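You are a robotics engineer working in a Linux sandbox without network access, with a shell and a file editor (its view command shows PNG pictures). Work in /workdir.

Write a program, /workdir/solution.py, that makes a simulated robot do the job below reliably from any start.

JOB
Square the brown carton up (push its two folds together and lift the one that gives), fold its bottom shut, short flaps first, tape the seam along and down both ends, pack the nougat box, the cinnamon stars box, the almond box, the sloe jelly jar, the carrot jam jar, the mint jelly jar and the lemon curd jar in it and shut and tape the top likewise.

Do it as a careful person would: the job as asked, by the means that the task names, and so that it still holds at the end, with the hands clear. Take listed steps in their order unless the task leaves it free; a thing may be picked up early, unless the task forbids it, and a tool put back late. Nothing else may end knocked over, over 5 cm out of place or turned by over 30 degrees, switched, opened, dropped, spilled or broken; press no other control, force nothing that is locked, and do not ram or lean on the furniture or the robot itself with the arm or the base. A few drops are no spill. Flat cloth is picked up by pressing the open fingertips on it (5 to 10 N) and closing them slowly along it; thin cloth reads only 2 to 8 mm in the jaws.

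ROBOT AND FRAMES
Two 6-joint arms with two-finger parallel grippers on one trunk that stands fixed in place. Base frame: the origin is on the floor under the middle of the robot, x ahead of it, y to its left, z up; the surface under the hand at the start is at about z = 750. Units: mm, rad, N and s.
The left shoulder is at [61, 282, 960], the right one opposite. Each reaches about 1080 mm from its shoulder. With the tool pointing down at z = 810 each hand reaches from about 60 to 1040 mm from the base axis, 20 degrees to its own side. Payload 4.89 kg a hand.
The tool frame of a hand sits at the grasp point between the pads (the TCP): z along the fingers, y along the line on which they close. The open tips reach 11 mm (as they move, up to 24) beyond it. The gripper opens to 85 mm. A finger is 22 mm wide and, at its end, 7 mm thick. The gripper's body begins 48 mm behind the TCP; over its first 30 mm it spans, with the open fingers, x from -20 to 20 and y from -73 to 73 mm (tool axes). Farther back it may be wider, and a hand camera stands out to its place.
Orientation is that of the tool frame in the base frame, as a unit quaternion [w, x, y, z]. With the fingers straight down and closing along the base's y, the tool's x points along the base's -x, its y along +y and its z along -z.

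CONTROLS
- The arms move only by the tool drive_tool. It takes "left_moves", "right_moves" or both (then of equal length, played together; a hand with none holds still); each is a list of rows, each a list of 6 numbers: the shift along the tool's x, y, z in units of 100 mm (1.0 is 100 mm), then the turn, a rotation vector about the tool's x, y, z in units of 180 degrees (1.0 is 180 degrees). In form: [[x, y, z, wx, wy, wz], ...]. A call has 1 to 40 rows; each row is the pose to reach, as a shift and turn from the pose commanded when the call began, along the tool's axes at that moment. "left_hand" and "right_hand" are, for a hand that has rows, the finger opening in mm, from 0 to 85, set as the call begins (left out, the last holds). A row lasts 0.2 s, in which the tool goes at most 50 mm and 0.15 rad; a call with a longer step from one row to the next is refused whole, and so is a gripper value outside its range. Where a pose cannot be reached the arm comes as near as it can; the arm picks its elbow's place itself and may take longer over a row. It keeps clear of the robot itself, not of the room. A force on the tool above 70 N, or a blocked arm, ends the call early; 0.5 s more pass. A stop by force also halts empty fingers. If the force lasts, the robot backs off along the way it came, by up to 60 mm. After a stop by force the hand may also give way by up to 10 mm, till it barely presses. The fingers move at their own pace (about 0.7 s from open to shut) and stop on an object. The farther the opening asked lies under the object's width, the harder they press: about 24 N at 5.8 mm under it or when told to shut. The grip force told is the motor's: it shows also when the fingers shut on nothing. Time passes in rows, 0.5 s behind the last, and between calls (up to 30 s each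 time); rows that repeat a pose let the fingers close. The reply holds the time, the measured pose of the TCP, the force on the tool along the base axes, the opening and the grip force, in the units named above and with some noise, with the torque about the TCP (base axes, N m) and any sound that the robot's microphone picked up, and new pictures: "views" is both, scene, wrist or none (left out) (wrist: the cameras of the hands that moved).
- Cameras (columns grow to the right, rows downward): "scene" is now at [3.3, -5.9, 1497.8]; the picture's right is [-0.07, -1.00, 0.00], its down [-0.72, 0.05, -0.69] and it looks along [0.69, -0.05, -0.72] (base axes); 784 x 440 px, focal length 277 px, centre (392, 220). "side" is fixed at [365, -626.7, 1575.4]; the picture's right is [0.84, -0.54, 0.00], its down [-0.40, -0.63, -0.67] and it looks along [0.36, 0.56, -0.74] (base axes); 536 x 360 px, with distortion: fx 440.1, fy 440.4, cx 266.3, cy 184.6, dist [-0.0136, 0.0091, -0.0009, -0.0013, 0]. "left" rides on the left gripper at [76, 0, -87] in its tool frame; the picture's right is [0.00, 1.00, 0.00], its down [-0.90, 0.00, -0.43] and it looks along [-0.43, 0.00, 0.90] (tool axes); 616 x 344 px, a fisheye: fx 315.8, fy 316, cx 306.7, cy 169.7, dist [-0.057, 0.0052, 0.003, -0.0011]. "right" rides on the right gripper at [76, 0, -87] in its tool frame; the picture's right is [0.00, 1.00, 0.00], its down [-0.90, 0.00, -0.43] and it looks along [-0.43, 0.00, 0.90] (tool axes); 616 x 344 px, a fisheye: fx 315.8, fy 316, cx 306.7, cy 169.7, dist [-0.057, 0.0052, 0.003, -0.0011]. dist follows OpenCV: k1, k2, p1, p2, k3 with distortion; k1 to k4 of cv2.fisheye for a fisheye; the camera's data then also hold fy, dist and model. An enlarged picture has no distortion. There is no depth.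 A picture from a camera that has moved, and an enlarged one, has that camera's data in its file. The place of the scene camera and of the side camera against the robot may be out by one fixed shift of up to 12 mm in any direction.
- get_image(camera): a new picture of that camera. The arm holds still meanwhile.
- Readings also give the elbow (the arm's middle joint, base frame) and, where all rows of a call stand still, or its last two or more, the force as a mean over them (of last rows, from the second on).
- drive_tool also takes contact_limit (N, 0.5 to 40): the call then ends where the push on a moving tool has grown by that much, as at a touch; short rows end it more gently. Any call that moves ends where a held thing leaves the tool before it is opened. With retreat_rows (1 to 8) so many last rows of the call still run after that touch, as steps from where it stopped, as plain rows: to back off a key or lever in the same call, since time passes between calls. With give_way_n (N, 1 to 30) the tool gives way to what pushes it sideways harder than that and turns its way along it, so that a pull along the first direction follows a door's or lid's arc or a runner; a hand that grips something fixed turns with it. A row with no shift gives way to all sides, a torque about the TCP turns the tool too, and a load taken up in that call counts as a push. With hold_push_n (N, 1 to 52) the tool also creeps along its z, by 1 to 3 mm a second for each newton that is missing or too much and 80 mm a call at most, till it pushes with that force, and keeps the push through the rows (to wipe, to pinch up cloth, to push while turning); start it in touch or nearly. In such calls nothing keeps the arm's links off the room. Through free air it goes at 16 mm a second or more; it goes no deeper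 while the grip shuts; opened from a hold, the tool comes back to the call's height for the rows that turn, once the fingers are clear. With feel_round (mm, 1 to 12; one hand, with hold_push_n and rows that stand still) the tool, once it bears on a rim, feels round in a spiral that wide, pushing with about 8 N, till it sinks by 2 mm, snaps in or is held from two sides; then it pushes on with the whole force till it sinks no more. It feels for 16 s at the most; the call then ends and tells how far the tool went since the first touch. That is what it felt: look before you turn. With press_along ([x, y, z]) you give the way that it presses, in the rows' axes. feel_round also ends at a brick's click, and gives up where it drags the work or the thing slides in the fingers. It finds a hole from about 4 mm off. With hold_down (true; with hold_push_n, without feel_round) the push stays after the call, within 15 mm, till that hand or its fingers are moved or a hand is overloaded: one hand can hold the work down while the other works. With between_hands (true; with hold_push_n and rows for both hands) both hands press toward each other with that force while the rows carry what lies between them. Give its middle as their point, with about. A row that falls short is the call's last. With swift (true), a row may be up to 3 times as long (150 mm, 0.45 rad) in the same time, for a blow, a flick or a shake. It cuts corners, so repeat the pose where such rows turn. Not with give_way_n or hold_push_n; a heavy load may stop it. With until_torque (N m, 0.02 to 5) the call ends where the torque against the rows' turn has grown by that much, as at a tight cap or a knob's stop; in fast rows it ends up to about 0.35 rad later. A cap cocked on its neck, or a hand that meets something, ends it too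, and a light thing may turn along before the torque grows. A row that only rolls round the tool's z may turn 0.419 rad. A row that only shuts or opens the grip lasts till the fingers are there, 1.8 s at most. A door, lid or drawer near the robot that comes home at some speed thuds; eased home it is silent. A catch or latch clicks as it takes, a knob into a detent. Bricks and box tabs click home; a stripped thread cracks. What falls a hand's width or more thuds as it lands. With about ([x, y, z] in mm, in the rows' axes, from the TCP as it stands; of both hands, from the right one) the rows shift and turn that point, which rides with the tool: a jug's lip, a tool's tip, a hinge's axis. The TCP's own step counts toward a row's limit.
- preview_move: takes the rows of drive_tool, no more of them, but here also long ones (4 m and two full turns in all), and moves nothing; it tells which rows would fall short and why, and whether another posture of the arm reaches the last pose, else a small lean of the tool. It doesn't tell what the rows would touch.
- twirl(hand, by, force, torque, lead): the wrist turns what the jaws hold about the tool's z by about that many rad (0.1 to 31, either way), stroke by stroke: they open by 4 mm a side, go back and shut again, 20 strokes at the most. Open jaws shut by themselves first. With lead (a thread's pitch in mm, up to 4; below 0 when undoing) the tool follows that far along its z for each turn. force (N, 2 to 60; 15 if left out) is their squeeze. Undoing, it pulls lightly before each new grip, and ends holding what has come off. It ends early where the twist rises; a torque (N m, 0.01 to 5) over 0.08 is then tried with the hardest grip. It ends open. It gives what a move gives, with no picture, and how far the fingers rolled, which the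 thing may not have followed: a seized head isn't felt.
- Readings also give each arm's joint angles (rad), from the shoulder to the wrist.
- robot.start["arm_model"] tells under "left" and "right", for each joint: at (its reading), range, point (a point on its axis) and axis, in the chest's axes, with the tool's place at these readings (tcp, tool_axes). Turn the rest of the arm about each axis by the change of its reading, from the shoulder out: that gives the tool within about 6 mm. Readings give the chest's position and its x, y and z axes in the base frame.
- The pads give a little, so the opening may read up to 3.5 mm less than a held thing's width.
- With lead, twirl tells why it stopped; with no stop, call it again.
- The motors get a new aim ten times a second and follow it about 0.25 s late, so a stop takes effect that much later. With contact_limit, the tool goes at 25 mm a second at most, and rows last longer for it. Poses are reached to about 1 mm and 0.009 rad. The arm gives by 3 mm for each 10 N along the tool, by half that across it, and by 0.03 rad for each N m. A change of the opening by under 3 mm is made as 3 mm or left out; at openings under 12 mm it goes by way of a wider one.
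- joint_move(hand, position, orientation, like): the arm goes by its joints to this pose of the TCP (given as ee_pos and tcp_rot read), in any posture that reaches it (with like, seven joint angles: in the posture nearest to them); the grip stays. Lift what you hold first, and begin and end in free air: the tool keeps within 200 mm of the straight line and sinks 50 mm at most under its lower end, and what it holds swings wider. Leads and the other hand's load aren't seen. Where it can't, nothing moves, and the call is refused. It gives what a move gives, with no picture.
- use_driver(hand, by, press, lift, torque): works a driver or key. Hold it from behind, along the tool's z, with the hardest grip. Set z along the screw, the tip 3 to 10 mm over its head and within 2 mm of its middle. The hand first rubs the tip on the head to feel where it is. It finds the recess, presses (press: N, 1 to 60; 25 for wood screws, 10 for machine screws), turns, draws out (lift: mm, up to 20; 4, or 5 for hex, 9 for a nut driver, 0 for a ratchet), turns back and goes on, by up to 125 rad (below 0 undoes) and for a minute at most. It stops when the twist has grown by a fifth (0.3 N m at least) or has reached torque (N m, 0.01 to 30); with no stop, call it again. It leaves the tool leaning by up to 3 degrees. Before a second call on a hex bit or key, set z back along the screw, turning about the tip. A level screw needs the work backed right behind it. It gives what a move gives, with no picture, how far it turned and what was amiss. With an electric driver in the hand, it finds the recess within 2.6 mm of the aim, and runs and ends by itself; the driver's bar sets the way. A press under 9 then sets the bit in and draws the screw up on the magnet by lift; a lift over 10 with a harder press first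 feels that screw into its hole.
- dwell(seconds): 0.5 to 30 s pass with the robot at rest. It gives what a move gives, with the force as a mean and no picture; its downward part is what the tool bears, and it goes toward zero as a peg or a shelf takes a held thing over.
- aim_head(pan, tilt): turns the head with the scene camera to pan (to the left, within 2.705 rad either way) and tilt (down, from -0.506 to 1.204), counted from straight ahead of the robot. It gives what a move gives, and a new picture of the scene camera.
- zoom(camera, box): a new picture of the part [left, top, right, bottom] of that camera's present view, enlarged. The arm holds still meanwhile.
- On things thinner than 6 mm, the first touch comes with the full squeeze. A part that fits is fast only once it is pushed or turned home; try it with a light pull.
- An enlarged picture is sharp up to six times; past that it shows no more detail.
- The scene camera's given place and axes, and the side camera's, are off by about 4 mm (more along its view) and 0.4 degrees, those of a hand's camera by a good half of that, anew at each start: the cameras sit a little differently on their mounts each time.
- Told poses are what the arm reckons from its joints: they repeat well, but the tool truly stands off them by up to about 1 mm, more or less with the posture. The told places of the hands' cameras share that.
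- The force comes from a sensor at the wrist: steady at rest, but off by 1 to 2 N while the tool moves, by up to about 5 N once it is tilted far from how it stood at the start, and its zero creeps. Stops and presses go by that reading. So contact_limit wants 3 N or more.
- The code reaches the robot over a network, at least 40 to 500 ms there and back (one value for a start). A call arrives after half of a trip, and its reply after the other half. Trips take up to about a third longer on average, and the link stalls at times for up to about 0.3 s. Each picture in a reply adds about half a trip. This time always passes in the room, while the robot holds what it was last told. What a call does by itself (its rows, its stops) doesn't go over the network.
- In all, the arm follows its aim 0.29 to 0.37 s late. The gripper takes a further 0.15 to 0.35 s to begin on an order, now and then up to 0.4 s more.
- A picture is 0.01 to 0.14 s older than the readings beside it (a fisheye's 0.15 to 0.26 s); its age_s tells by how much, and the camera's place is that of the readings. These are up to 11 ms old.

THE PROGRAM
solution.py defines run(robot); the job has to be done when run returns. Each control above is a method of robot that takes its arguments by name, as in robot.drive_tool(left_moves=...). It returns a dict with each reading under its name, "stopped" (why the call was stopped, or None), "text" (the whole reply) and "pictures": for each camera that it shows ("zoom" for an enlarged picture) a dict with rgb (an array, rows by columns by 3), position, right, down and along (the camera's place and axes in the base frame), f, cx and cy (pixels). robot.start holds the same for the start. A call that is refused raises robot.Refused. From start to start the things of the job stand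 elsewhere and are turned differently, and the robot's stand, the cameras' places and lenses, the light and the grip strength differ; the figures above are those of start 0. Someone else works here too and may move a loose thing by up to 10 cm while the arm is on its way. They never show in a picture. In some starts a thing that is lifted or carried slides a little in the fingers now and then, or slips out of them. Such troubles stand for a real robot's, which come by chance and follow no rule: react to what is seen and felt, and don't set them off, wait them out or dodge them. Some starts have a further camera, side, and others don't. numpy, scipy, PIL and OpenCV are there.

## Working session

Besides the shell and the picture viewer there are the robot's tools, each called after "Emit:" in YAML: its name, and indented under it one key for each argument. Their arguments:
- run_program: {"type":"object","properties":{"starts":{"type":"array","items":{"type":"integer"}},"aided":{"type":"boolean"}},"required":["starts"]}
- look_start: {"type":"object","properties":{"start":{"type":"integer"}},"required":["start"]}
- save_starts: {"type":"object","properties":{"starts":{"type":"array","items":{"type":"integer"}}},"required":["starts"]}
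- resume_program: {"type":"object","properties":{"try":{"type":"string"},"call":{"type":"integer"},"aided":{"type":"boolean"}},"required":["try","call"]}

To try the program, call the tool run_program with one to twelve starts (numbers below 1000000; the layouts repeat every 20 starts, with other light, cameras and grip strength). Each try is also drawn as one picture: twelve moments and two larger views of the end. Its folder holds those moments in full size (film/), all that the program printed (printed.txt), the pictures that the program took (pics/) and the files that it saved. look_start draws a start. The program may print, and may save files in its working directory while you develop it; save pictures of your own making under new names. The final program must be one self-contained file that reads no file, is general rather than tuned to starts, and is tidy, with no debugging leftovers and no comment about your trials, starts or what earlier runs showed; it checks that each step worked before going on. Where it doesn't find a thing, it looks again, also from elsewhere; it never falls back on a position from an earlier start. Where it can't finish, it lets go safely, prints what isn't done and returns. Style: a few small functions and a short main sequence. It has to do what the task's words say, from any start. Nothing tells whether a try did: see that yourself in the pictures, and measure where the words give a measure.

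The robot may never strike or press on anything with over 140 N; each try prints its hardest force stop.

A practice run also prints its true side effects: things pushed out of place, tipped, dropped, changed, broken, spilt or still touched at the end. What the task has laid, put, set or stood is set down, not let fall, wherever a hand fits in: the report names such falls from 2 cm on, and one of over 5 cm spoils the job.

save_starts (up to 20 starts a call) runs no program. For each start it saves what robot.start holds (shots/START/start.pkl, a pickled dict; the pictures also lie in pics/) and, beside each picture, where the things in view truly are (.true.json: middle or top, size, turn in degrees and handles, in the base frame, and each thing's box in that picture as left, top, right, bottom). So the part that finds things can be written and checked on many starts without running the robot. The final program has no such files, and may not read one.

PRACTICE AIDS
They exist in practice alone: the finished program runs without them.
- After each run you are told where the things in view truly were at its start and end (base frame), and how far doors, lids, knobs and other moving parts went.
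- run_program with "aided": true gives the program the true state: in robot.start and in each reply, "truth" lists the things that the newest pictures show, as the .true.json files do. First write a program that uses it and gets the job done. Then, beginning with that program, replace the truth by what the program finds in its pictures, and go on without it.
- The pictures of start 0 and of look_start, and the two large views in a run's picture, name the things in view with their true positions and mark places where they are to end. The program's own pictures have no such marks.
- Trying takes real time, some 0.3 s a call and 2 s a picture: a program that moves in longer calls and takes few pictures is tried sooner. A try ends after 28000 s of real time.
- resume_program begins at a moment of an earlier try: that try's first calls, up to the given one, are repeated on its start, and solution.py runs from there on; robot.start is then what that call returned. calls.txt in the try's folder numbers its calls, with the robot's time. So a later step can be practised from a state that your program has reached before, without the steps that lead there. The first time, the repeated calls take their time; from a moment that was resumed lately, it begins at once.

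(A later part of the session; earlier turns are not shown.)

```bash
cd /workdir; cat n/shut.py; cat n/pack.py
```

```text
# ---------------------------------------------------------------- folding and taping

def fold_short_flaps(arms, top):
    """Fold both short flaps; the open right hand ends holding the two down."""
    def on_flap(angle, radius, gap):
        return radius * sin(angle) - gap * cos(angle), radius * cos(angle) + gap * sin(angle)

    def far(angle, radius, gap=0):
        inward, up = on_flap(angle, radius, 2 + gap)
        across = np.interp(angle, [30, 70], [0, -33])
        return top @ shift(64.5 - inward, across, up - 4.5) @ turn('x', 8) @ turn('z', 90) @ DOWN @ tip(85)

    def near(angle, radius, gap=0):
        inward, up = on_flap(angle, radius, 2 + gap + 11 * abs(cos(angle + 35)))
        return top @ shift(inward - 107, 5, up - 6) @ turn('y', -35) @ DOWN @ tip()

    angles = (0, 15, 30, 45, 58, 70, 82, 92, 99, 99)
    arms.move([near(0, 110, 20), near(0, 75, 20), near(0, 50, 20), near(0, 48, 8)]
              + [near(min(98, 1.12 * a), 48) for a in angles],
              [far(0, 110, 22), far(0, 80, 22), far(0, 58, 22), far(0, 58, 8)]
              + [far(a, np.interp(a, [45, 90], [58, 64])) for a in angles], grip={'left': 0, 'right': 85})
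    arms.move([top @ shift(-95, 5, 98) @ turn('y', -35) @ DOWN @ tip(), from_side('left', top, 150, 100)])


def from_side(hand, top, out, up, lean=45):
    """A shut hand leaning in over a long side, its tips that far out from the seam and up from the top."""
    side = SIDE[hand]
    return top @ shift(0, out * side, up) @ turn('x', -lean * side) @ turn('z', -90 * side) @ DOWN @ tip()


def fold_long_flaps(arms, top):
    """Crease the long flaps one after the other; let go, they keep the short ones down."""
    arc = ((145, 95), (138, 50), (120, 48), (103, 58), (87, 67), (73, 72), (63, 70), (53, 64), (44, 56), (37, 45),
           (32, 32), (29, 19), (28, 10), (28, 5))
    arms.move([from_side('left', top, *point) for point in (*arc, (28, 0), (28, 0))])
    arms.press_down('left', 20)
    arms.move(right=[arms.moved('right', z=50), arms.moved('right', z=105)])
    arms.move(right=[from_side('right', top, *point) for point in (*arc, (28, 5))], grip={'right': 0})
    arms.move(*([from_side(hand, top, *point) for point in ((45, 30), (70, 55), (110, 110))] for hand in HANDS))


def fold_shut(arms, eyes):
    right, _, left, _ = eyes.state[2]
    held_down, sprung_up = (right, 95, left, 95), (right, 0, left, 0)
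    if not eyes.find_carton(*eyes.flaps(sprung_up, CREASED)):
        return
    fold_short_flaps(arms, eyes.top())
    require(eyes.find_carton(*eyes.flaps(held_down, sprung_up)), 'the short flaps did not fold')
    fold_long_flaps(arms, eyes.top())
    require(eyes.find_carton(*eyes.flaps(CREASED, sprung_up)), 'the long flaps did not fold')


def hold_seam(arms, top):
    """The left hand's two fingertips press both long flaps down near the robot's end."""
    arms.move([top @ shift(-60, 0, up) @ turn('y', -40) @ DOWN @ tip(56) for up in (92, 52, 39, 29, 19, 11, 5, 3, 3)],
              grip={'left': 56})
    arms.press_down('left', 20)


def hold_behind(arms, top):
    """The left hand gets out of the gun's way and holds the carton down behind it."""
    arms.move(top @ shift(-25, 10, 35) @ inv(top) @ arms.aim['left'], grip={'left': 62})
    arms.move([top @ shift(-55, 105, 45) @ turn('z', -45) @ turn('y', -42) @ DOWN @ tip(),
               from_side('left', top @ shift(70), 71, 39)], grip={'left': 0})
    arms.move([from_side('left', top @ shift(80), 16, up) for up in (25, 17, 11, 7, 3, 2, 2)])
    arms.press_down('left', 22)


# From the middle of the tape roll's upper face to the roller, and from the roller to the hand on the handle.
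ROLLER, GUN_GRASP = shift(103.6, -59.6, -24), shift(-194, 33.3, 1) @ turn('y', -45) @ DOWN


def roller_at(top, along, up, lean, aside=0):
    """The hand's pose that holds the gun over the seam with its roller there."""
    return top @ shift(along, aside, up) @ turn('y', lean) @ turn('x', 90) @ GUN_GRASP


def take_gun(arms, eyes):
    for _ in range(4):
        look = eyes.things[GUN] @ shift(-30, -10, 130) @ DOWN
        arms.move(right=[*unwound(arms.aim['right'], shift(z=70) @ look), look], grip={'right': 44})
        if eyes.confirm(GUN, 'right'):
            break
    grasp = eyes.things[GUN] @ ROLLER @ GUN_GRASP
    arms.move(right=[grasp @ shift(z=-back) for back in (85, 70)])
    arms.close_in('right', grasp, 60)
    arms.grip(right=0)
    require(18 < arms.width('right') < 26, 'the fingers missed the handle of the gun')
    arms.carrying = {'right'}
    eyes.borrowed.setdefault(GUN, eyes.things[GUN])
    arms.move(right=[shift(0, -40, 180) @ grasp, roller_at(eyes.top(), -30, 60, 52, -170)], step=40)


def gun_sits_straight(view):
    """The end of the handle fills the hand's picture nearly to the top, unless the gun has tipped in the fingers."""
    rays = np.array([(x, y, 30) for x in range(-3, 4) for y in (-13.5, -13, -12.5)])
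    return view.coloured(view.eye + rays @ view.axes, (-15, 25, 0.2, 3)).mean() > 0.4


def put_gun_back(arms, eyes):
    grasp = eyes.borrowed[GUN] @ ROLLER @ GUN_GRASP
    arms.move(right=[roller_at(eyes.top(), -30, 60, 52, -170), shift(0, -40, 180) @ grasp]
              + [shift(z=z) @ grasp for z in (90, 60, 40, 25, 10, 3, 0)])
    arms.carrying, eyes.things[GUN] = set(), eyes.borrowed.pop(GUN)
    arms.grip(right=44)
    arms.move(right=[grasp @ shift(z=-40), shift(-40, 0, 170) @ grasp])


def bear_on(arms, pose, normal, depth, give):
    """Press the roller on a face. pose(depth) aims that far behind it; the depth that is right comes back."""
    free = arms.force('right') @ normal
    for _ in range(5):
        arms.move(right=[pose(depth)] * 2, step=8)
        missing = 6.5 - (arms.force('right') @ normal - free)
        depth += give * missing
        if abs(missing) < 2:
            return depth
    raise Failed('the roller found no hold on the carton')


def roll_tape(arms, top):
    """Roll the tape up the far wall, along the seam and down the near wall, and cut it there."""
    def roll(*points):
        arms.move(right=[roller_at(top, *point) for point in points])

    ahead, upward = top[:3, 0], top[:3, 2]
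    roll((130, 60, 60, -90), (140, 10, 85), (132, -48, 96), (132, -48, 96))
    far = 121 - bear_on(arms, lambda depth: roller_at(top, 121 - depth, -48, 96), ahead, 11, 1.5)
    roll(*((far, up, 96) for up in (-37, -26, -15, -5)))
    roll((far + 3, 2, 92), (far + 8, 10, 86), (far + 5, 16, 79), (far - 3, 17, 71), *[(far - 12, 17, 62)] * 2)
    up = 12 - bear_on(arms, lambda depth: roller_at(top, far - 12, 12 - depth, 62), upward, 5, 0.8)
    roll(*((along, up, 62) for along in (88, 74, 58, 42, 28)))
    hold_behind(arms, top)
    edge = far - 220
    corner = ((5, -3.5), (-1, -3), (-6, 1), (-12, 4), (-17, 1), (-19, -6), (-18, -14), (-18, -14))
    roll(*zip(np.linspace(16, edge + 14, 8), np.linspace(up, up - 3.5, 8), np.linspace(60, 35, 8)),
         *((edge + a, up + b, 35) for a, b in corner))
    near = edge - 12 + bear_on(arms, lambda depth: roller_at(top, edge - 12 + depth, -6, 35), -ahead, 8, 0.9)
    arms.heard = ''
    roll(*((near, -down, 35) for down in (14, 24, 34, 43, 50)), *((near + 1, -50, lean) for lean in (40, 45, 49, 52, 52)))
    if 'snap' not in arms.heard:
        roll(*((near + 3, -50, lean) for lean in (55, 58, 58)))
    roll((near - 12, -50, 52), (near - 30, -40, 52))


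def tape_colour(view, top, places):
    """How much deeper than the bare card's the colour is on both sides of the seam, at these places (along, up)."""
    points = np.array([[(x, y, z, 1) for y in (-9, 9, -50, 50)] for x, z in places]) @ top.T
    depth = abs(view.tint(points[..., :3]))
    return depth[:, :2] - depth[:, 2:].min(axis=1, keepdims=True)


def check_tape(arms, eyes):
    eyes.find_carton(*eyes.flaps(SHUT, CREASED))
    top = eyes.top()
    require(tape_colour(eyes.scene(), top, [(x, 0) for x in range(-98, 99, 14)] + [(-109, -14), (-109, -32)]).min() > 0.25,
            'the tape does not lie all along the seam and down the near end')
    behind = top @ shift(120, 20, 90) @ turn('z', -150) @ DOWN
    arms.move([shift(-60, 120, 40) @ behind, behind])
    view = eyes.hand('left')
    arms.park('left')
    require(tape_colour(view, top, [(109, -down) for down in range(14, 39, 4)]).mean() > 0.06,
            'the tape does not go down the far end')


def tape_shut(arms, eyes):
    take_gun(arms, eyes)
    for _ in range(2):
        if gun_sits_straight(eyes.hand('right')):
            break
        put_gun_back(arms, eyes)
        take_gun(arms, eyes)
    try:
        eyes.find_carton(*eyes.flaps(CREASED, SHUT))
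        hold_seam(arms, eyes.top())
        roll_tape(arms, eyes.top())
    finally:
        if arms.carrying:
            arms.move([arms.moved('left', z=12), arms.moved('left', 0, 60, 70), arms.moved('left', -60, 190, 150)],
                      [arms.aim['right'], arms.moved('right', 10, -120, 45)])
            put_gun_back(arms, eyes)
    check_tape(arms, eyes)


# ---------------------------------------------------------------- turning over and packing

def turn_over(arms, eyes):
    """Both hands take the carton by its long walls and turn it over, a quarter at a time."""
    def hands(frame, lean, gap):
        return [frame @ turn('y', lean) @ shift(y=SIDE[hand] * (76.5 + gap)) @ turn('x', -35 * SIDE[hand])
                @ turn('z', -90 * SIDE[hand]) @ DOWN @ tip(45) @ shift(11) for hand in HANDS]

    def move(*steps, **options):
        arms.move(*zip(*(hands(*step) for step in steps)), **options)

    def squeeze(frame):
        free, gap = arms.force('left')[1] - arms.force('right')[1], -2
        for _ in range(4):
            move((frame, -60, gap), (frame, -60, gap), step=5)
            missing = 11 - (arms.force('left')[1] - arms.force('right')[1] - free) / 2
            gap -= 0.22 * missing
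            if abs(missing) < 5:
                return gap
        raise Failed('the hands found no hold on the carton')

    over, spot = ('upright', 90, OPEN), work_spot(eyes)
    if not eyes.find_carton(('bottom up', 90, SHUT), over):
        return
    move((eyes.carton @ shift(-30, 0, 260), -20, 90), (eyes.carton @ shift(z=125), -60, 40), grip={'left': 45, 'right': 45})
    for start, below, beside in ((eyes.carton, 111, 109), (spot, 109, 60)):
        at = start @ shift(z=below)
        move((at, -60, 20), (at, -60, 10), (at, -60, 10))
        gap = squeeze(at)
        move((shift(z=10) @ at, -60, gap),
             *((blend(start, spot, a / 90) @ shift(z=below * cos(a) + beside * sin(a) + 14), a - 60, gap)
               for a in np.linspace(7.5, 90, 12)), (spot @ shift(z=beside + 8), 30, gap))
        move(*((spot @ shift(z=beside + z), 30, gap) for z in (4, 1, 0, 0)))
        move((spot @ shift(z=beside), 30, 6), (spot @ shift(z=beside + 5), 30, 20))
    move((spot @ shift(z=130), 25, 35), (spot @ shift(z=230), 0, 50))
    eyes.carton = spot
    require(eyes.find_carton(over, ('bottom up', 90, SHUT)), 'the carton did not turn over')


def spread_long_flaps(arms, eyes):
    """Bend both long flaps outward, out of the hands' way."""
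    if not eyes.find_carton(*eyes.flaps(OPEN, SPREAD)):
        return
    arc = [(74.5 + 52 * sin(a) - 2 * cos(a), 52 * cos(a) + 2 * sin(a) - 2) for a in (0, 15, 30, 45, 58, 70, 80, 80)]
    path = [(100, 125), (58, 105), (56, 75), (58, 52), *arc, (112, 40), (100, 70), (110, 130)]
    arms.move(*([from_side(hand, eyes.top(), *point, 10) @ shift(-11) for point in path] for hand in HANDS),
              grip={'left': 0, 'right': 0})
    arms.park(*HANDS)
    require(eyes.find_carton(*eyes.flaps(SPREAD, OPEN)), 'the long flaps did not stay open')


# Places in the carton: x, y and the ways (yaw, tilt) in which the hand fits in there.
BOX_PLACES = ((0, 46, ((90, -12), (-90, 25))), (0, -46, ((-90, -12), (90, 25))), (0, 0, ((90, 8), (-90, 8))))
JAR_PLACES = ((65, -29, ((-36, -26),)), (65, 29, ((36, -26),)), (-65, -29, ((36, 26),)), (-65, 29, ((-36, 26),)))


def place_for(eyes, name):
    """Boxes go across the middle. Jars go in the corners, the farthest jars in the far ones."""
    if name in BOXES:
        return BOX_PLACES[BOXES.index(name)]
    left = sorted(JARS[JARS.index(name):], key=lambda jar: -eyes.things[jar][0, 3])
    packed = [eyes.things[jar] for jar in JARS[:JARS.index(name)]]
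    free = [place for place in JAR_PLACES if all(apart(eyes.carton @ shift(*place[:2], 72), jar) > 28 for jar in packed)]
    return free[left.index(name)]


def stretch(hand, pose):
    """From the shoulder to the first joint of the wrist."""
    wrist = (pose @ [0, 0, -242, 1])[:3] - [61, 282 * SIDE[hand], 960]
    offset = np.cross(pose[:3, 2], np.cross([0, 0, 1], wrist))
    return norm(wrist - 100 * offset / norm(offset))


def choose_grip(eyes, hand, name, ways):
    """The hand's heading at the thing, and its yaw and tilt in the carton."""
    thing = eyes.things[name]
    others = blocks(eyes, name) + [(eyes.carton @ shift(z=172), (109, 120))]
    headings = range(-150, 151, 15) if name in JARS else [(yaw_of(thing) + a) % 360 - 180 for a in (90, 270)]

    def merit(heading, yaw, tilt):
        pose = shift(*thing[:3, 3]) @ turn('z', heading) @ turn('y', tilt) @ DOWN
        spare = min(room(pose, 66 if name in JARS else 76, others), 795 - stretch(hand, shift(z=80) @ pose),
                    2 * (165 - abs(heading)))
        return min(spare, 20) - abs(heading - yaw) / 40 - abs(heading) / 60

    return max(((heading, *way) for heading in headings for way in ways), key=lambda grip: merit(*grip))


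def lifted(eyes, grasp):
    """Above the flaps, and still within reach."""
    return shift(min(0, eyes.carton[0, 3] + 150 - grasp[0, 3]), 0, 197) @ grasp


def reach_for(arms, eyes, name, width):
    """Bring a hand over a thing till its camera confirms it. The hand, its grasp and its goal in the carton come back."""
    for _ in range(4):
        thing, (x, y, ways) = eyes.things[name], place_for(eyes, name)
        hand, other = HANDS if thing[1, 3] > eyes.carton[1, 3] else HANDS[::-1]
        heading, yaw, tilt = choose_grip(eyes, hand, name, ways)
        hold = shift(z=2 if name in JARS else -5) @ turn('y', tilt) @ DOWN
        grasp = shift(*thing[:3, 3]) @ turn('z', heading) @ hold
        arms.park(other)
        arms.move(**{hand: [*unwound(arms.aim[hand], lifted(eyes, grasp)), grasp @ shift(z=-110), grasp @ shift(z=-55)]},
                  grip={hand: width + 15})
        if eyes.confirm(name, hand):
            goal = shift(x, y, thing[2, 3] - BOARD + 8) @ turn('z', yaw) @ hold
            return hand, eyes.things[name] @ inv(thing) @ grasp, goal
        arms.move(**{hand: arms.moved(hand, z=max(0, 1020 - arms.aim[hand][2, 3]))})
    raise Failed(f'the {name} does not stay where it was seen')


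def lower_in(arms, hand, goal):
    """Lower a thing into its place by feel. Where it catches, lift it and try a little aside."""
    for aside in ((0, 0), (0, 0), (4, 0), (-4, 0), (0, 4), (0, -4)):
        arms.move(**{hand: [shift(*aside, 76) @ goal] * 2})
        arms.move(**{hand: shift(*aside, -2) @ goal}, contact_limit=5)
        if arms.pose(hand)[2, 3] < goal[2, 3] + 20:
            return
        arms.move(**{hand: arms.moved(hand, z=15)})
    raise Failed('there is no room in the carton')


def pack(arms, eyes, name):
    width, squeeze = (50, 50) if name in JARS else (62, 3.5)
    hand, grasp, place = reach_for(arms, eyes, name, width)
    arms.close_in(hand, grasp, 42)
    arms.grip(**{hand: width - squeeze})
    require(arms.reply[hand + '_grasp_force'] > 1 and abs(arms.width(hand) - width + 1) < 4, f'the fingers missed the {name}')
    eyes.find_carton(eyes.state)
    arms.carrying = {hand}
    goal, over = eyes.carton @ place, eyes.carton @ shift(*-0.3 * place[:2, 3]) @ place
    high = lifted(eyes, grasp)
    arms.move(**{hand: [shift(z=20) @ grasp, shift(z=80) @ grasp, high, *unwound(high, shift(z=190) @ over), shift(z=90) @ goal]})
    lower_in(arms, hand, goal)
    arms.carrying = set()
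    arms.grip(**{hand: width + 7})
    arms.move(**{hand: [arms.moved(hand, z=25), shift(z=150) @ over]})
    eyes.things[name] = goal @ inv(grasp) @ eyes.things[name]
```

```bash
cd /workdir; cat n/see.py; cat n/spy.py; cat n/x7.py; cat n/x9.py; cat data.py
```

```text
# ---------------------------------------------------------------- pictures

class View:
    """A picture with its camera, and the direction and strength of its edges."""

    def __init__(self, picture, correction=np.eye(4)):
        self.camera = picture
        self.eye = (correction @ [*picture['position'], 1])[:3]
        self.axes = np.array([picture[axis] for axis in ('right', 'down', 'along')]) @ correction[:3, :3].T
        self.logs = np.log(cv2.GaussianBlur(picture['rgb'].astype(np.float32), (0, 0), 0.9) + 12)
        bright = self.logs.mean(axis=2, keepdims=True)
        channels = np.dstack([bright, 1.5 * (self.logs - bright)])
        slope = cv2.Sobel(channels, -1, 1, 0) / 8 + 1j * cv2.Sobel(channels, -1, 0, 1) / 8
        doubled = (slope ** 2).sum(axis=2)
        nearby = cv2.dilate(np.abs(doubled), np.ones((5, 5)))
        doubled /= nearby + 0.04 * np.sqrt(nearby) + 1e-9
        self.edges = np.dstack([doubled.real, doubled.imag]).astype(np.float32)
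        self.fisheye = picture.get('model') == 'fisheye'

    def pixels(self, points):
        """Where points are in the picture, as column + 1j * row."""
        camera = self.camera
        x, y, z = np.moveaxis((points - self.eye) @ self.axes.T, -1, 0)
        scale = 1 / np.maximum(z, 1)
        if self.fisheye:
            off_axis = np.hypot(x, y) + 1e-9
            angle = np.arctan2(off_axis, z).clip(max=1.5)
            scale = angle * np.polyval([*camera['dist'][::-1], 1], angle ** 2) / off_axis
        return camera['cx'] + camera['f'] * x * scale + 1j * (camera['cy'] + camera.get('fy', camera['f']) * y * scale)

    def read(self, image, pixels):
        rows = np.pad(pixels.ravel(), (0, -pixels.size % 1024)).reshape(-1, 1024)
        values = cv2.remap(image, rows.real.astype(np.float32), rows.imag.astype(np.float32), cv2.INTER_LINEAR)
        return values.reshape(-1, image.shape[2])[:pixels.size].reshape(*pixels.shape, -1)

    def tint(self, points):
        """How much redder (real part) and bluer (imaginary part) than green the points look."""
        return self.read(self.logs, self.pixels(points)) @ [1, -1 - 1j, 1j]

    def coloured(self, points, colour):
        hue, leeway, palest, deepest = colour
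        tint = self.tint(points) * np.exp(-1j * np.radians(hue))
        return (abs(np.angle(tint, deg=True)) < leeway) & (abs(tint) > palest) & (abs(tint) < deepest)

    def agreement(self, points, ways, blur):
        """How plainly an edge runs through each point along its way; blur in mm."""
        pixels = self.pixels(points)
        way = (self.pixels(points + ways) - pixels) ** 2
        sigma = max(0.5, blur * self.camera['f'] / norm(points.reshape(-1, 3)[0] - self.eye))
        edges = self.read(cv2.GaussianBlur(self.edges, (0, 0), sigma), pixels)
        return -(edges[..., 0] * way.real + edges[..., 1] * way.imag) / (np.abs(way) + 1e-12)

    def frames(self, points):
        pixels, (height, width) = self.pixels(points), self.edges.shape[:2]
        return (abs(pixels.real / width - 0.5) < 0.49) & (abs(pixels.imag / height - 0.5) < 0.49)

    def shows(self, points, panels):
        """Which points are in the picture and behind none of the panels."""
        u, v = panels[:, 1] - panels[:, 0], panels[:, -1] - panels[:, 0]
        to_panel = np.linalg.pinv(np.stack([u, v, np.cross(u, v)], axis=1))
        start, sight = (points - panels[:, :1]) @ to_panel, (self.eye - points) @ to_panel
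        part = -start[..., 2] / (sight[..., 2] + 1e-15)
        hit = (start + part[..., None] * sight)[..., :2]
        hidden = ((part > 0.006) & (np.abs(hit - 0.5).max(axis=-1) < 0.5)).any(axis=0)
        return ~hidden & self.frames(points)


def dots(panels):
    """Points along the borders of panels, and the border's direction at each."""
    sides = np.roll(panels, -1, axis=-2) - panels
    count = 32 // panels.shape[-2]
    points = panels[..., None, :] + sides[..., None, :] * (np.arange(count)[:, None] + 0.5) / count
    ways = np.broadcast_to(sides[..., None, :] / 50, points.shape)
    return points.reshape(len(panels), -1, 3), ways.reshape(len(panels), -1, 3)


def fit(view, shape, guesses, spread, blur=5):
    """The values near the guesses for which shape's outline lies best on the picture's edges, and how well."""
    random = np.random.default_rng(0)
    best, spread = np.atleast_2d(guesses).astype(float), np.array(spread, float)
    for stage in range(10):
        tries = best[np.arange(len(best) + 400) % len(best)]
        mixed = (tries - random.permutation(tries)) * 0.7 * (stage > 0)
        tries[len(best):] += (mixed + spread * random.uniform(-1, 1, tries.shape))[len(best):]
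        panels = shape(tries)
        points, ways = dots(panels)
        shown = view.shows(points[0], panels[0])
        if shown.mean() < 0.3:
            return best[0], 0
        scores = view.agreement(points[:, shown], ways[:, shown], blur).mean(axis=1)
        best, spread, blur = tries[np.argsort(-scores)[:20]], spread * 0.65, blur * 0.78
    return best[0], scores.max()


def placed(values, local):
    """local moved and turned by each row of values: x, y, z and yaw come first there."""
    x, y, z, yaw = values.T[:4, :, None, None]
    ground = (local[..., 0] + 1j * local[..., 1]) * np.exp(1j * np.radians(yaw)) + x + 1j * y
    return np.stack([ground.real, ground.imag, local[..., 2] + z + 0 * ground.real], axis=-1)


def ring(radius):
    angles = np.arange(16) * 22.5
    return 1.01 * radius * np.c_[cos(angles), sin(angles), 0 * angles]


def oblong(length, width):
    corners = np.array([(-1, -1, 0), (1, -1, 0), (1, 1, 0), (-1, 1, 0), (-1, -1, 0)]) * [length / 2, width / 2, 0]
    return np.concatenate([np.linspace(a, b, 4, endpoint=False) for a, b in zip(corners, corners[1:])])


def carton_panels(values, posture):
    """Walls and flaps. values: x, y, z under the middle, yaw, the walls' angle, and how far the right,
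    far, left and near upper flaps are folded. posture: 'lying', 'bottom up' or 'upright'."""
    short = 72.5 * np.exp(1j * np.radians(values[:, 4:5]))
    start = np.array([-105, 105, 105, -105]) + np.array([-1, -1, 1, 1]) * short
    end = np.roll(start, -1, axis=1)
    out = -1j * (end - start) / abs(end - start)
    a, b, hinge = start + 2.8 * out, end + 2.8 * out, np.array([48, 44, 48, 44]) + 0 * out.real
    ground, up = [np.stack([a, b, b, a], -1)], [np.stack([-hinge, -hinge, hinge, hinge], -1)]
    a, b = a + 2j * out, b - 2j * out
    for sign, fold in ((1, values[:, 5:9]), (-1, 0))[:1 if posture == 'upright' else 2]:
        reach, rim = -75.5 * sin(fold) * out, hinge + 2 * abs(sin(fold))
        ground.append(np.stack([a, b, b + reach, a + reach], -1))
        up.append(sign * np.stack([rim, rim] + [rim + 75.5 * cos(fold)] * 2, -1))
    ground, up = np.hstack(ground), np.hstack(up)
    if posture == 'lying':
        return placed(values, np.stack([-up, -ground.real, ground.imag + short.imag[..., None] + 3], -1))
    return placed(values, np.stack([ground.real, ground.imag, up + (50 if posture == 'upright' else 121.5)], -1))


def grid(middle, radius, step):
    steps = np.arange(-radius, radius + 1, step)
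    x, y = (a.ravel() for a in np.meshgrid(steps, steps))
    return (np.c_[x, y, 0 * x] + middle)[np.hypot(x, y) <= radius]


# Colours: hue, its leeway, least and most depth.
RED, BLUE, WHITE, GOLD = (-12, 16, 0.6, 3), (127, 30, 0.3, 3), (-65, 30, 0, 0.4), (-75, 11, 0.7, 1.3)
CARD = (-67, 14, 0.25, 0.95)
FILLINGS = dict(zip(JARS, ((10, 50, 0.1, 0.6), (-55, 11, 0.8, 3), (-125, 25, 0.45, 3), (-88, 9, 0.7, 3))))
BOX, LID, HANDLE = oblong(62, 34), ring(22.3), np.array([-125, -26.3, -10])
# The tops of the loose things: outlines, points inside, their colour, height, and headings to try.
TOPS = {**{name: ([BOX], np.r_[0.78 * BOX, 0.35 * BOX], colour, 60, range(0, 180, 12))
           for name, colour in zip(BOXES, (RED, BLUE, WHITE))},
        **{name: ([LID], 0.7 * LID, GOLD, 64, [0]) for name in JARS},
        GUN: ([ring(55), ring(38), oblong(132, 21) + HANDLE], np.r_[ring(28), oblong(100, 6) + HANDLE], RED, 53,
              range(0, 360, 3))}


def fit_top(view, name, guesses, depth=0):
    """The pose of a thing's top, or None if its outline is not there."""
    shape = partial(placed, local=np.array(TOPS[name][0]))
    values, score = fit(view, shape, guesses, [3, 3, depth, 4 * (name not in JARS)], 2.5)
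    enough = 0.35 if TOPS[name][2] is WHITE else 0.32 if view.fisheye else 0.25
    return shift(*values[:3]) @ turn('z', values[3]) if score > enough else None


def refit_top(view, name, pose, within=12, depth=0):
    """A top close to where it was seen before; its colour may be lost in a glare."""
    spots = np.r_[pose[None, :3, 3], grid(pose[:3, 3], within, 3)]
    seen = fit_top(view, name, np.c_[spots, [yaw_of(pose)] * len(spots)], depth)
    return seen if seen is not None and apart(seen, pose) < within + depth + 4 else None


def find_top(view, name, spots):
    """A top above any of the spots on the board."""
    _, inside, colour, height, headings = TOPS[name]
    spots = spots + [0, 0, height]
    spots = spots[view.frames(spots) & (view.coloured(spots[:, None] + ring(10)[::4], colour).sum(axis=1) > 2)]
    if not len(spots):
        return None
    guesses = np.c_[np.repeat(spots, len(headings), axis=0), np.tile(headings, len(spots))]
    share = view.coloured(placed(guesses, inside[None]), colour).mean(axis=(1, 2))
    return fit_top(view, name, guesses[share > share.max() - 0.1]) if share.max() > 0.7 else None


def name_jars(view, lids):
    """Tell the jars apart by what shows through the glass."""
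    glass = np.array([(-24 * cos(a), 24 * sin(a), z) for a in range(-70, 71, 10) for z in range(-56, -21, 4)])
    shares = [[view.coloured(lid[:3, 3] + glass, FILLINGS[name]).mean() for lid in lids] for name in JARS]
    return {name: lids[k] for name, k in zip(JARS, linear_sum_assignment(np.sqrt(shares), maximize=True)[1])}


def fit_carton(view, posture, guess, within, turns):
    """The values of carton_panels near a guess, and how well they fit."""
    shape = partial(carton_panels, posture=posture)
    guesses = np.array([(*spot, guess[3] + a, *guess[4:]) for spot in grid(guess[:3], within, 10) for a in turns])
    brown = view.coloured(shape(guesses).mean(axis=2), CARD).mean(axis=1)
    values, _ = fit(view, shape, np.r_[[guess], guesses[np.argsort(-brown)[:3000]]], [7, 7, 0, 4, 8, 0, 0, 0, 0])
    return fit(view, shape, values, [2, 2, 0, 1, 1.5] + [3 * (posture != 'lying')] * 4, 2)


def camera_error(view, seen, true):
    """The turn and shift of a camera by which its lines of sight to two seen points meet the true ones."""
    twist = turn('z', np.angle(complex(*(true[1] - true[0])[:2]) / complex(*(seen[1] - seen[0])[:2]), deg=True))
    eye, *seen = (twist[:3, :3] @ point for point in (view.eye, *seen))
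    across = [np.eye(3) - np.outer(point - eye, point - eye) / norm(point - eye) ** 2 for point in seen]
    return shift(*np.linalg.solve(sum(across), sum(a @ (t - s) for a, t, s in zip(across, true, seen)))) @ twist


# ---- dev only
import sys, time, pickle
KN = {}; LAST = {}
def V(*a): return np.array(a, float)
def r1(a): return ' '.join('%.1f' % x for x in np.ravel(a))
class Spy:
    def __init__(s, robot): s.r, s.start, s.Refused, s.n, s.t = robot, robot.start, robot.Refused, 0, 0; s.P = {}; s.note(robot.start)
    def note(s, reply):
        T = reply.get('truth') or []
        for t in T['things'] if isinstance(T, dict) else T:
            n = t['name']; KN[n] = t
            if n.endswith(('jar', 'box', 'gun')):
                o = LAST.setdefault(n, t)
                if norm(V(*o['centre']) - t['centre']) > 2.5 or abs(o['tilt'] - t['tilt']) > 2:
                    print(f"   #{s.n} ~ {n} {o['centre']} -> {t['centre']} yaw {t['yaw']} tilt {t['tilt']}"); LAST[n] = t
    def __getattr__(s, name):
        def f(**k):
            l = getattr(s.r, name)(**k); s.n += 1; s.t = l.get('time', s.t)
            if name == 'drive_tool':
                odd = [re.sub('the force on the tool changed by as much.*', 'TOUCH', x)[:200] for x in l['text'].split('\n') if not x.startswith(('stops so far', 'left_', 'right_', 'time', 'chest', 'head', 'left joints', 'right joints'))]
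                print(f'  #{s.n} t{s.t:.0f}', *[f"{h[0].upper()}{len(k[h + '_moves'])} [{r1(l[h + '_ee_pos'])}] F[{r1(l[h + '_ft_force'])}] w{l[h + '_gripper_width']} g{l[h + '_grasp_force']}" for h in HANDS if h + '_moves' in k], odd or '')
            s.note(l); s.P.update({h: (l[h + '_ee_pos'], l[h + '_tcp_rot'], l[h + '_gripper_width']) for h in HANDS if h + '_ee_pos' in l})
            for cam, pic in (l.get('pictures') or {}).items():
                pickle.dump(dict(tag=STEP[0], cam=cam, pic=pic, known=dict(KN), n=s.n, offset=STEP[1] and dict(STEP[1].offset, scene=STEP[1].correction), hand={h: s.P.get(h) for h in HANDS}), open('k%03d.pkl' % s.n, 'wb'))
            return l
        return f
STEP = ['', None]
def true_carton(state):
    K = KN
    if state[0] == 'lying':
        a = K.get('brown carton left wall', K.get('brown carton right wall'))['now']; t = K['brown carton inside']; yaw = t['yaw'] + 90
        c = shift(*t['top']) @ turn('z', yaw) @ shift(42, -72.5 * cos(a)); return V(c[0, 3], c[1, 3], yaw, a)
    t = K['brown carton']; psi = (t['yaw'] + 90) % 180 - 90
    a = 90 if state[0] == 'upright' else 180 - K['brown carton back wall']['now']
    c = shift(*t['centre']) @ turn('z', psi) @ shift(72.5 * cos(a), 72.5 * sin(a) + 2); return V(c[0, 3], c[1, 3], psi, a)
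_fc, _fit_carton, _fit_top, _fit, _worked, _run, _taped = Eyes.find_carton, fit_carton, fit_top, fit, worked, run, tape_colour
SC = []
def fit(*a):
    r = _fit(*a); SC.append(r[1]); return r
def fit_carton(*a):
    r = _fit_carton(*a); QS.append('%.0f' % (100 * r[1])); return r
QS = []
def find_carton(s, *states):
    QS.clear()
    try: r = _fc(s, *states)
    except Failed: print('   carton NOT FOUND', QS); raise
    mine = V(*s.carton[:2, 3], yaw_of(s.carton), s.angle)
    try: err = r1(mine - true_carton(s.state))
    except Exception: err = '-'
    flaps = ' '.join(f"{''.join(w[0] for w in n.replace('back', 'K').split()[2:4])}{t['now']:.0f}" for n, t in KN.items() if 'flap' in n and abs(t['now']) > 3)
    print(f'   carton {r} {s.state[0]} {s.state[2]} [{r1(mine)}] err [{err}] q{"/".join(QS)} | {flaps}')
    return r
Eyes.find_carton = find_carton
def fit_top(view, name, *a):
    r = _fit_top(view, name, *a); err = ''
    C = [t for n, t in KN.items() if n.endswith(name[-3:]) and (name in JARS or name in n)]
    if r is not None and C:
        t = min(C, key=lambda t: norm(r[:2, 3] - t['centre'][:2])); P = shift(*t['centre']) @ turn('z', t['yaw'])
        err = r1(r[:2, 3] - (P @ shift(38.4, 9.1) if name == GUN else P)[:2, 3]) + ('' if name in JARS else ' y%.1f' % ((yaw_of(r) - t['yaw'] + 90) % 180 - 90)) + (' ' + t['name'][:5] if name in JARS else '')
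    print(f"   top {name[:6]} {'wrist' if 'model' in view.camera else 'scene'} q{100 * SC[-1]:.0f}", None if r is None else f'[{r1(r[:3, 3])}] err [{err}]')
    return r
def tape_colour(view, top, places):
    r = _taped(view, top, places); print('   taped min %.2f mean %.2f:' % (r.min(), r.mean()), ' '.join('%.0f' % (100 * v) for v in r.min(axis=1))); return r
_gss = gun_sits_straight
def gun_sits_straight(view):
    r = _gss(view); print('   gun straight', r, KN['red tape gun']['yaw'], KN['red tape gun']['tilt']); return r
def worked(step, arms, eyes):
    STEP[:] = [n for n, s in STEPS if s is step][0], eyes
    print(f'== {STEP[0]} #{arms.robot.n} t{arms.robot.t:.0f} w{time.time() - T0:.0f}')
    r = _worked(step, arms, eyes)
    if step is calibrate: print('   offsets', *[f'{k} [{r1(v)}]' for k, v in eyes.offset.items()], r1(eyes.correction[:3, 3]), 'yaw %.2f' % yaw_of(eyes.correction))
    return r
def run(robot):
    global T0
    T0 = time.time(); sys.stdout = open('log.txt', 'w', buffering=1)
    _run(Spy(robot)); print(f'END w{time.time() - T0:.0f}')
def pick_test(arms, eyes, name):
    width = 50 if name in JARS else 62
    hand, grasp, place = reach_for(arms, eyes, name, width)
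    arms.move(**{hand: [shift(z=z) @ grasp for z in (55, 25, 10, 0)]})
    arms.grip(**{hand: dict(zip(BOXES + JARS, (60.5, 59.5, 58.5, 47, 45, 0, 0)))[name]})
    require(arms.reply[hand + '_grasp_force'] > 1, f'the fingers missed the {name}')
    arms.carrying = {hand}
    eyes.hand(hand)
    high = lifted(eyes, grasp); goal = eyes.carton @ place
    try:
        arms.move(**{hand: [shift(z=20) @ grasp, shift(z=80) @ grasp, high, *unwound(high, shift(z=185) @ goal), shift(z=90) @ goal]})
        eyes.hand(hand)
        arms.move(**{hand: [shift(z=185) @ goal, *unwound(goal, high), shift(z=80) @ grasp, shift(z=20) @ grasp]})
    finally: eyes.hand(hand); eyes.scene(330)
    arms.move(**{hand: shift(z=-2) @ grasp}, contact_limit=5)
    arms.carrying = set()
    arms.grip(**{hand: width + 12})
    arms.move(**{hand: [shift(z=80) @ grasp, high]})
def gun_test(arms, eyes):
    arms.park(*HANDS); take_gun(arms, eyes); eyes.scene(330)
    g = arms.aim['right']
    arms.move(right=[shift(0, 100, 60) @ g @ turn('z', 60), g]); eyes.scene(330)
    grasp = eyes.things[GUN] @ ROLLER @ GUN_GRASP
    arms.move(right=[shift(z=z) @ grasp for z in (60, 25, 10, 3, 0)]); arms.carrying = set(); arms.grip(right=44)
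    arms.move(right=[grasp @ shift(z=-40), shift(-40, 0, 170) @ grasp]); eyes.scene(330)
STEPS = (*STEPS[:2], ('gun', gun_test), *((f'pick {name}', partial(pick_test, name=name)) for name in (*BOXES, *JARS)), ('park', park))

def r1(a): return ' '.join('%.1f' % x for x in np.ravel(a))
def run(robot):
    arms = Arms(robot); K = {}
    def truth():
        T = robot.zoom(camera='scene', box=[250, 130, 530, 290])['truth']; K.update({t['name']: t for t in (T['things'] if isinstance(T, dict) else T)})
        now = {t['name']: t for t in (T['things'] if isinstance(T, dict) else T)}
        return now['brown carton left wall']['now'] if 'brown carton left wall' in now else 180 - K['brown carton back wall']['now']
    arms.park(*HANDS)
    # pusher lean, pusher tip height, pitch, lifter lean, lift heights
    for name, (pl, pz, pitch, ll, top) in dict(A=(0,2,0,0,24),B=(0,2,0,10,24),C=(5,2,0,10,24),D=(0,4.4,20,0,24),E=(0,4.4,20,10,24),F=(5,3.6,20,10,24),G=(-6,2,0,10,24),H=(5,5.5,0,10,24)).items():
        a = truth(); t = K['brown carton inside']; c = shift(*t['top'][:2], BOARD) @ turn('z', t['yaw'] + 90) @ shift(42, -72.5 * cos(a))
        half = 105 + 72.5 * cos(a)
        def both(s, z, up=0):
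            return (c @ shift(-20 + 56 * (pitch > 0), half - s, pz + up) @ turn('x', -pl) @ turn('y', pitch) @ turn('z', -90) @ DOWN @ shift(11, 0, -24),
                    c @ shift(-20, -half + s, 12 + z + up) @ turn('x', -ll) @ turn('z', 90) @ DOWN @ shift(11, 0, -14))
        arms.move(*both(-4, 0, 110), grip={'left': 0, 'right': 0})
        arms.move(*zip(*(both(-4, 0, up) for up in (55, 25, 8, 2, 0)), both(0, 0)))
        out = []
        for s in (3, 5, 8, 12.5):
            arms.move(*zip(*[both(s, z) for z in (0, 0, 2, 4, 8, 14, 14)])); b = truth()
            out.append('%.0f:%.0fN>%.1f' % (s, arms.force('left')[1], b))
            arms.move(*zip(both(s, 6), both(s, 0), both(0, 0)))
            if b > 5: break
        print(name, 'tip%.1f' % ((arms.pose('left') @ [-11, 0, 24, 1])[2] - BOARD), *out)
        arms.move(*zip(both(-5, 0), both(-5, 0, 110)))
import pickle,glob,cv2,numpy as np
def load(pat,*tags):
    out=[]
    for f in sorted(glob.glob(f'/workdir/runs/{pat}/k*.pkl')):
        d=pickle.load(open(f,'rb')); d['run']=f.split('/')[-2]; d['file']=f
        if not tags or any(d['tag'].startswith(t) for t in tags): out.append(d)
    return out
def sheet(ims,cols,w,name='m'):
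    h=round(w*ims[0].shape[0]/ims[0].shape[1]); ims=[cv2.resize(np.ascontiguousarray(i[...,::-1]),(w,h),interpolation=cv2.INTER_AREA) for i in ims]
    while len(ims)%cols: ims.append(ims[0]*0)
    cv2.imwrite(f'/workdir/v/{name}.png',np.vstack([np.hstack(ims[i:i+cols]) for i in range(0,len(ims),cols)]))
```

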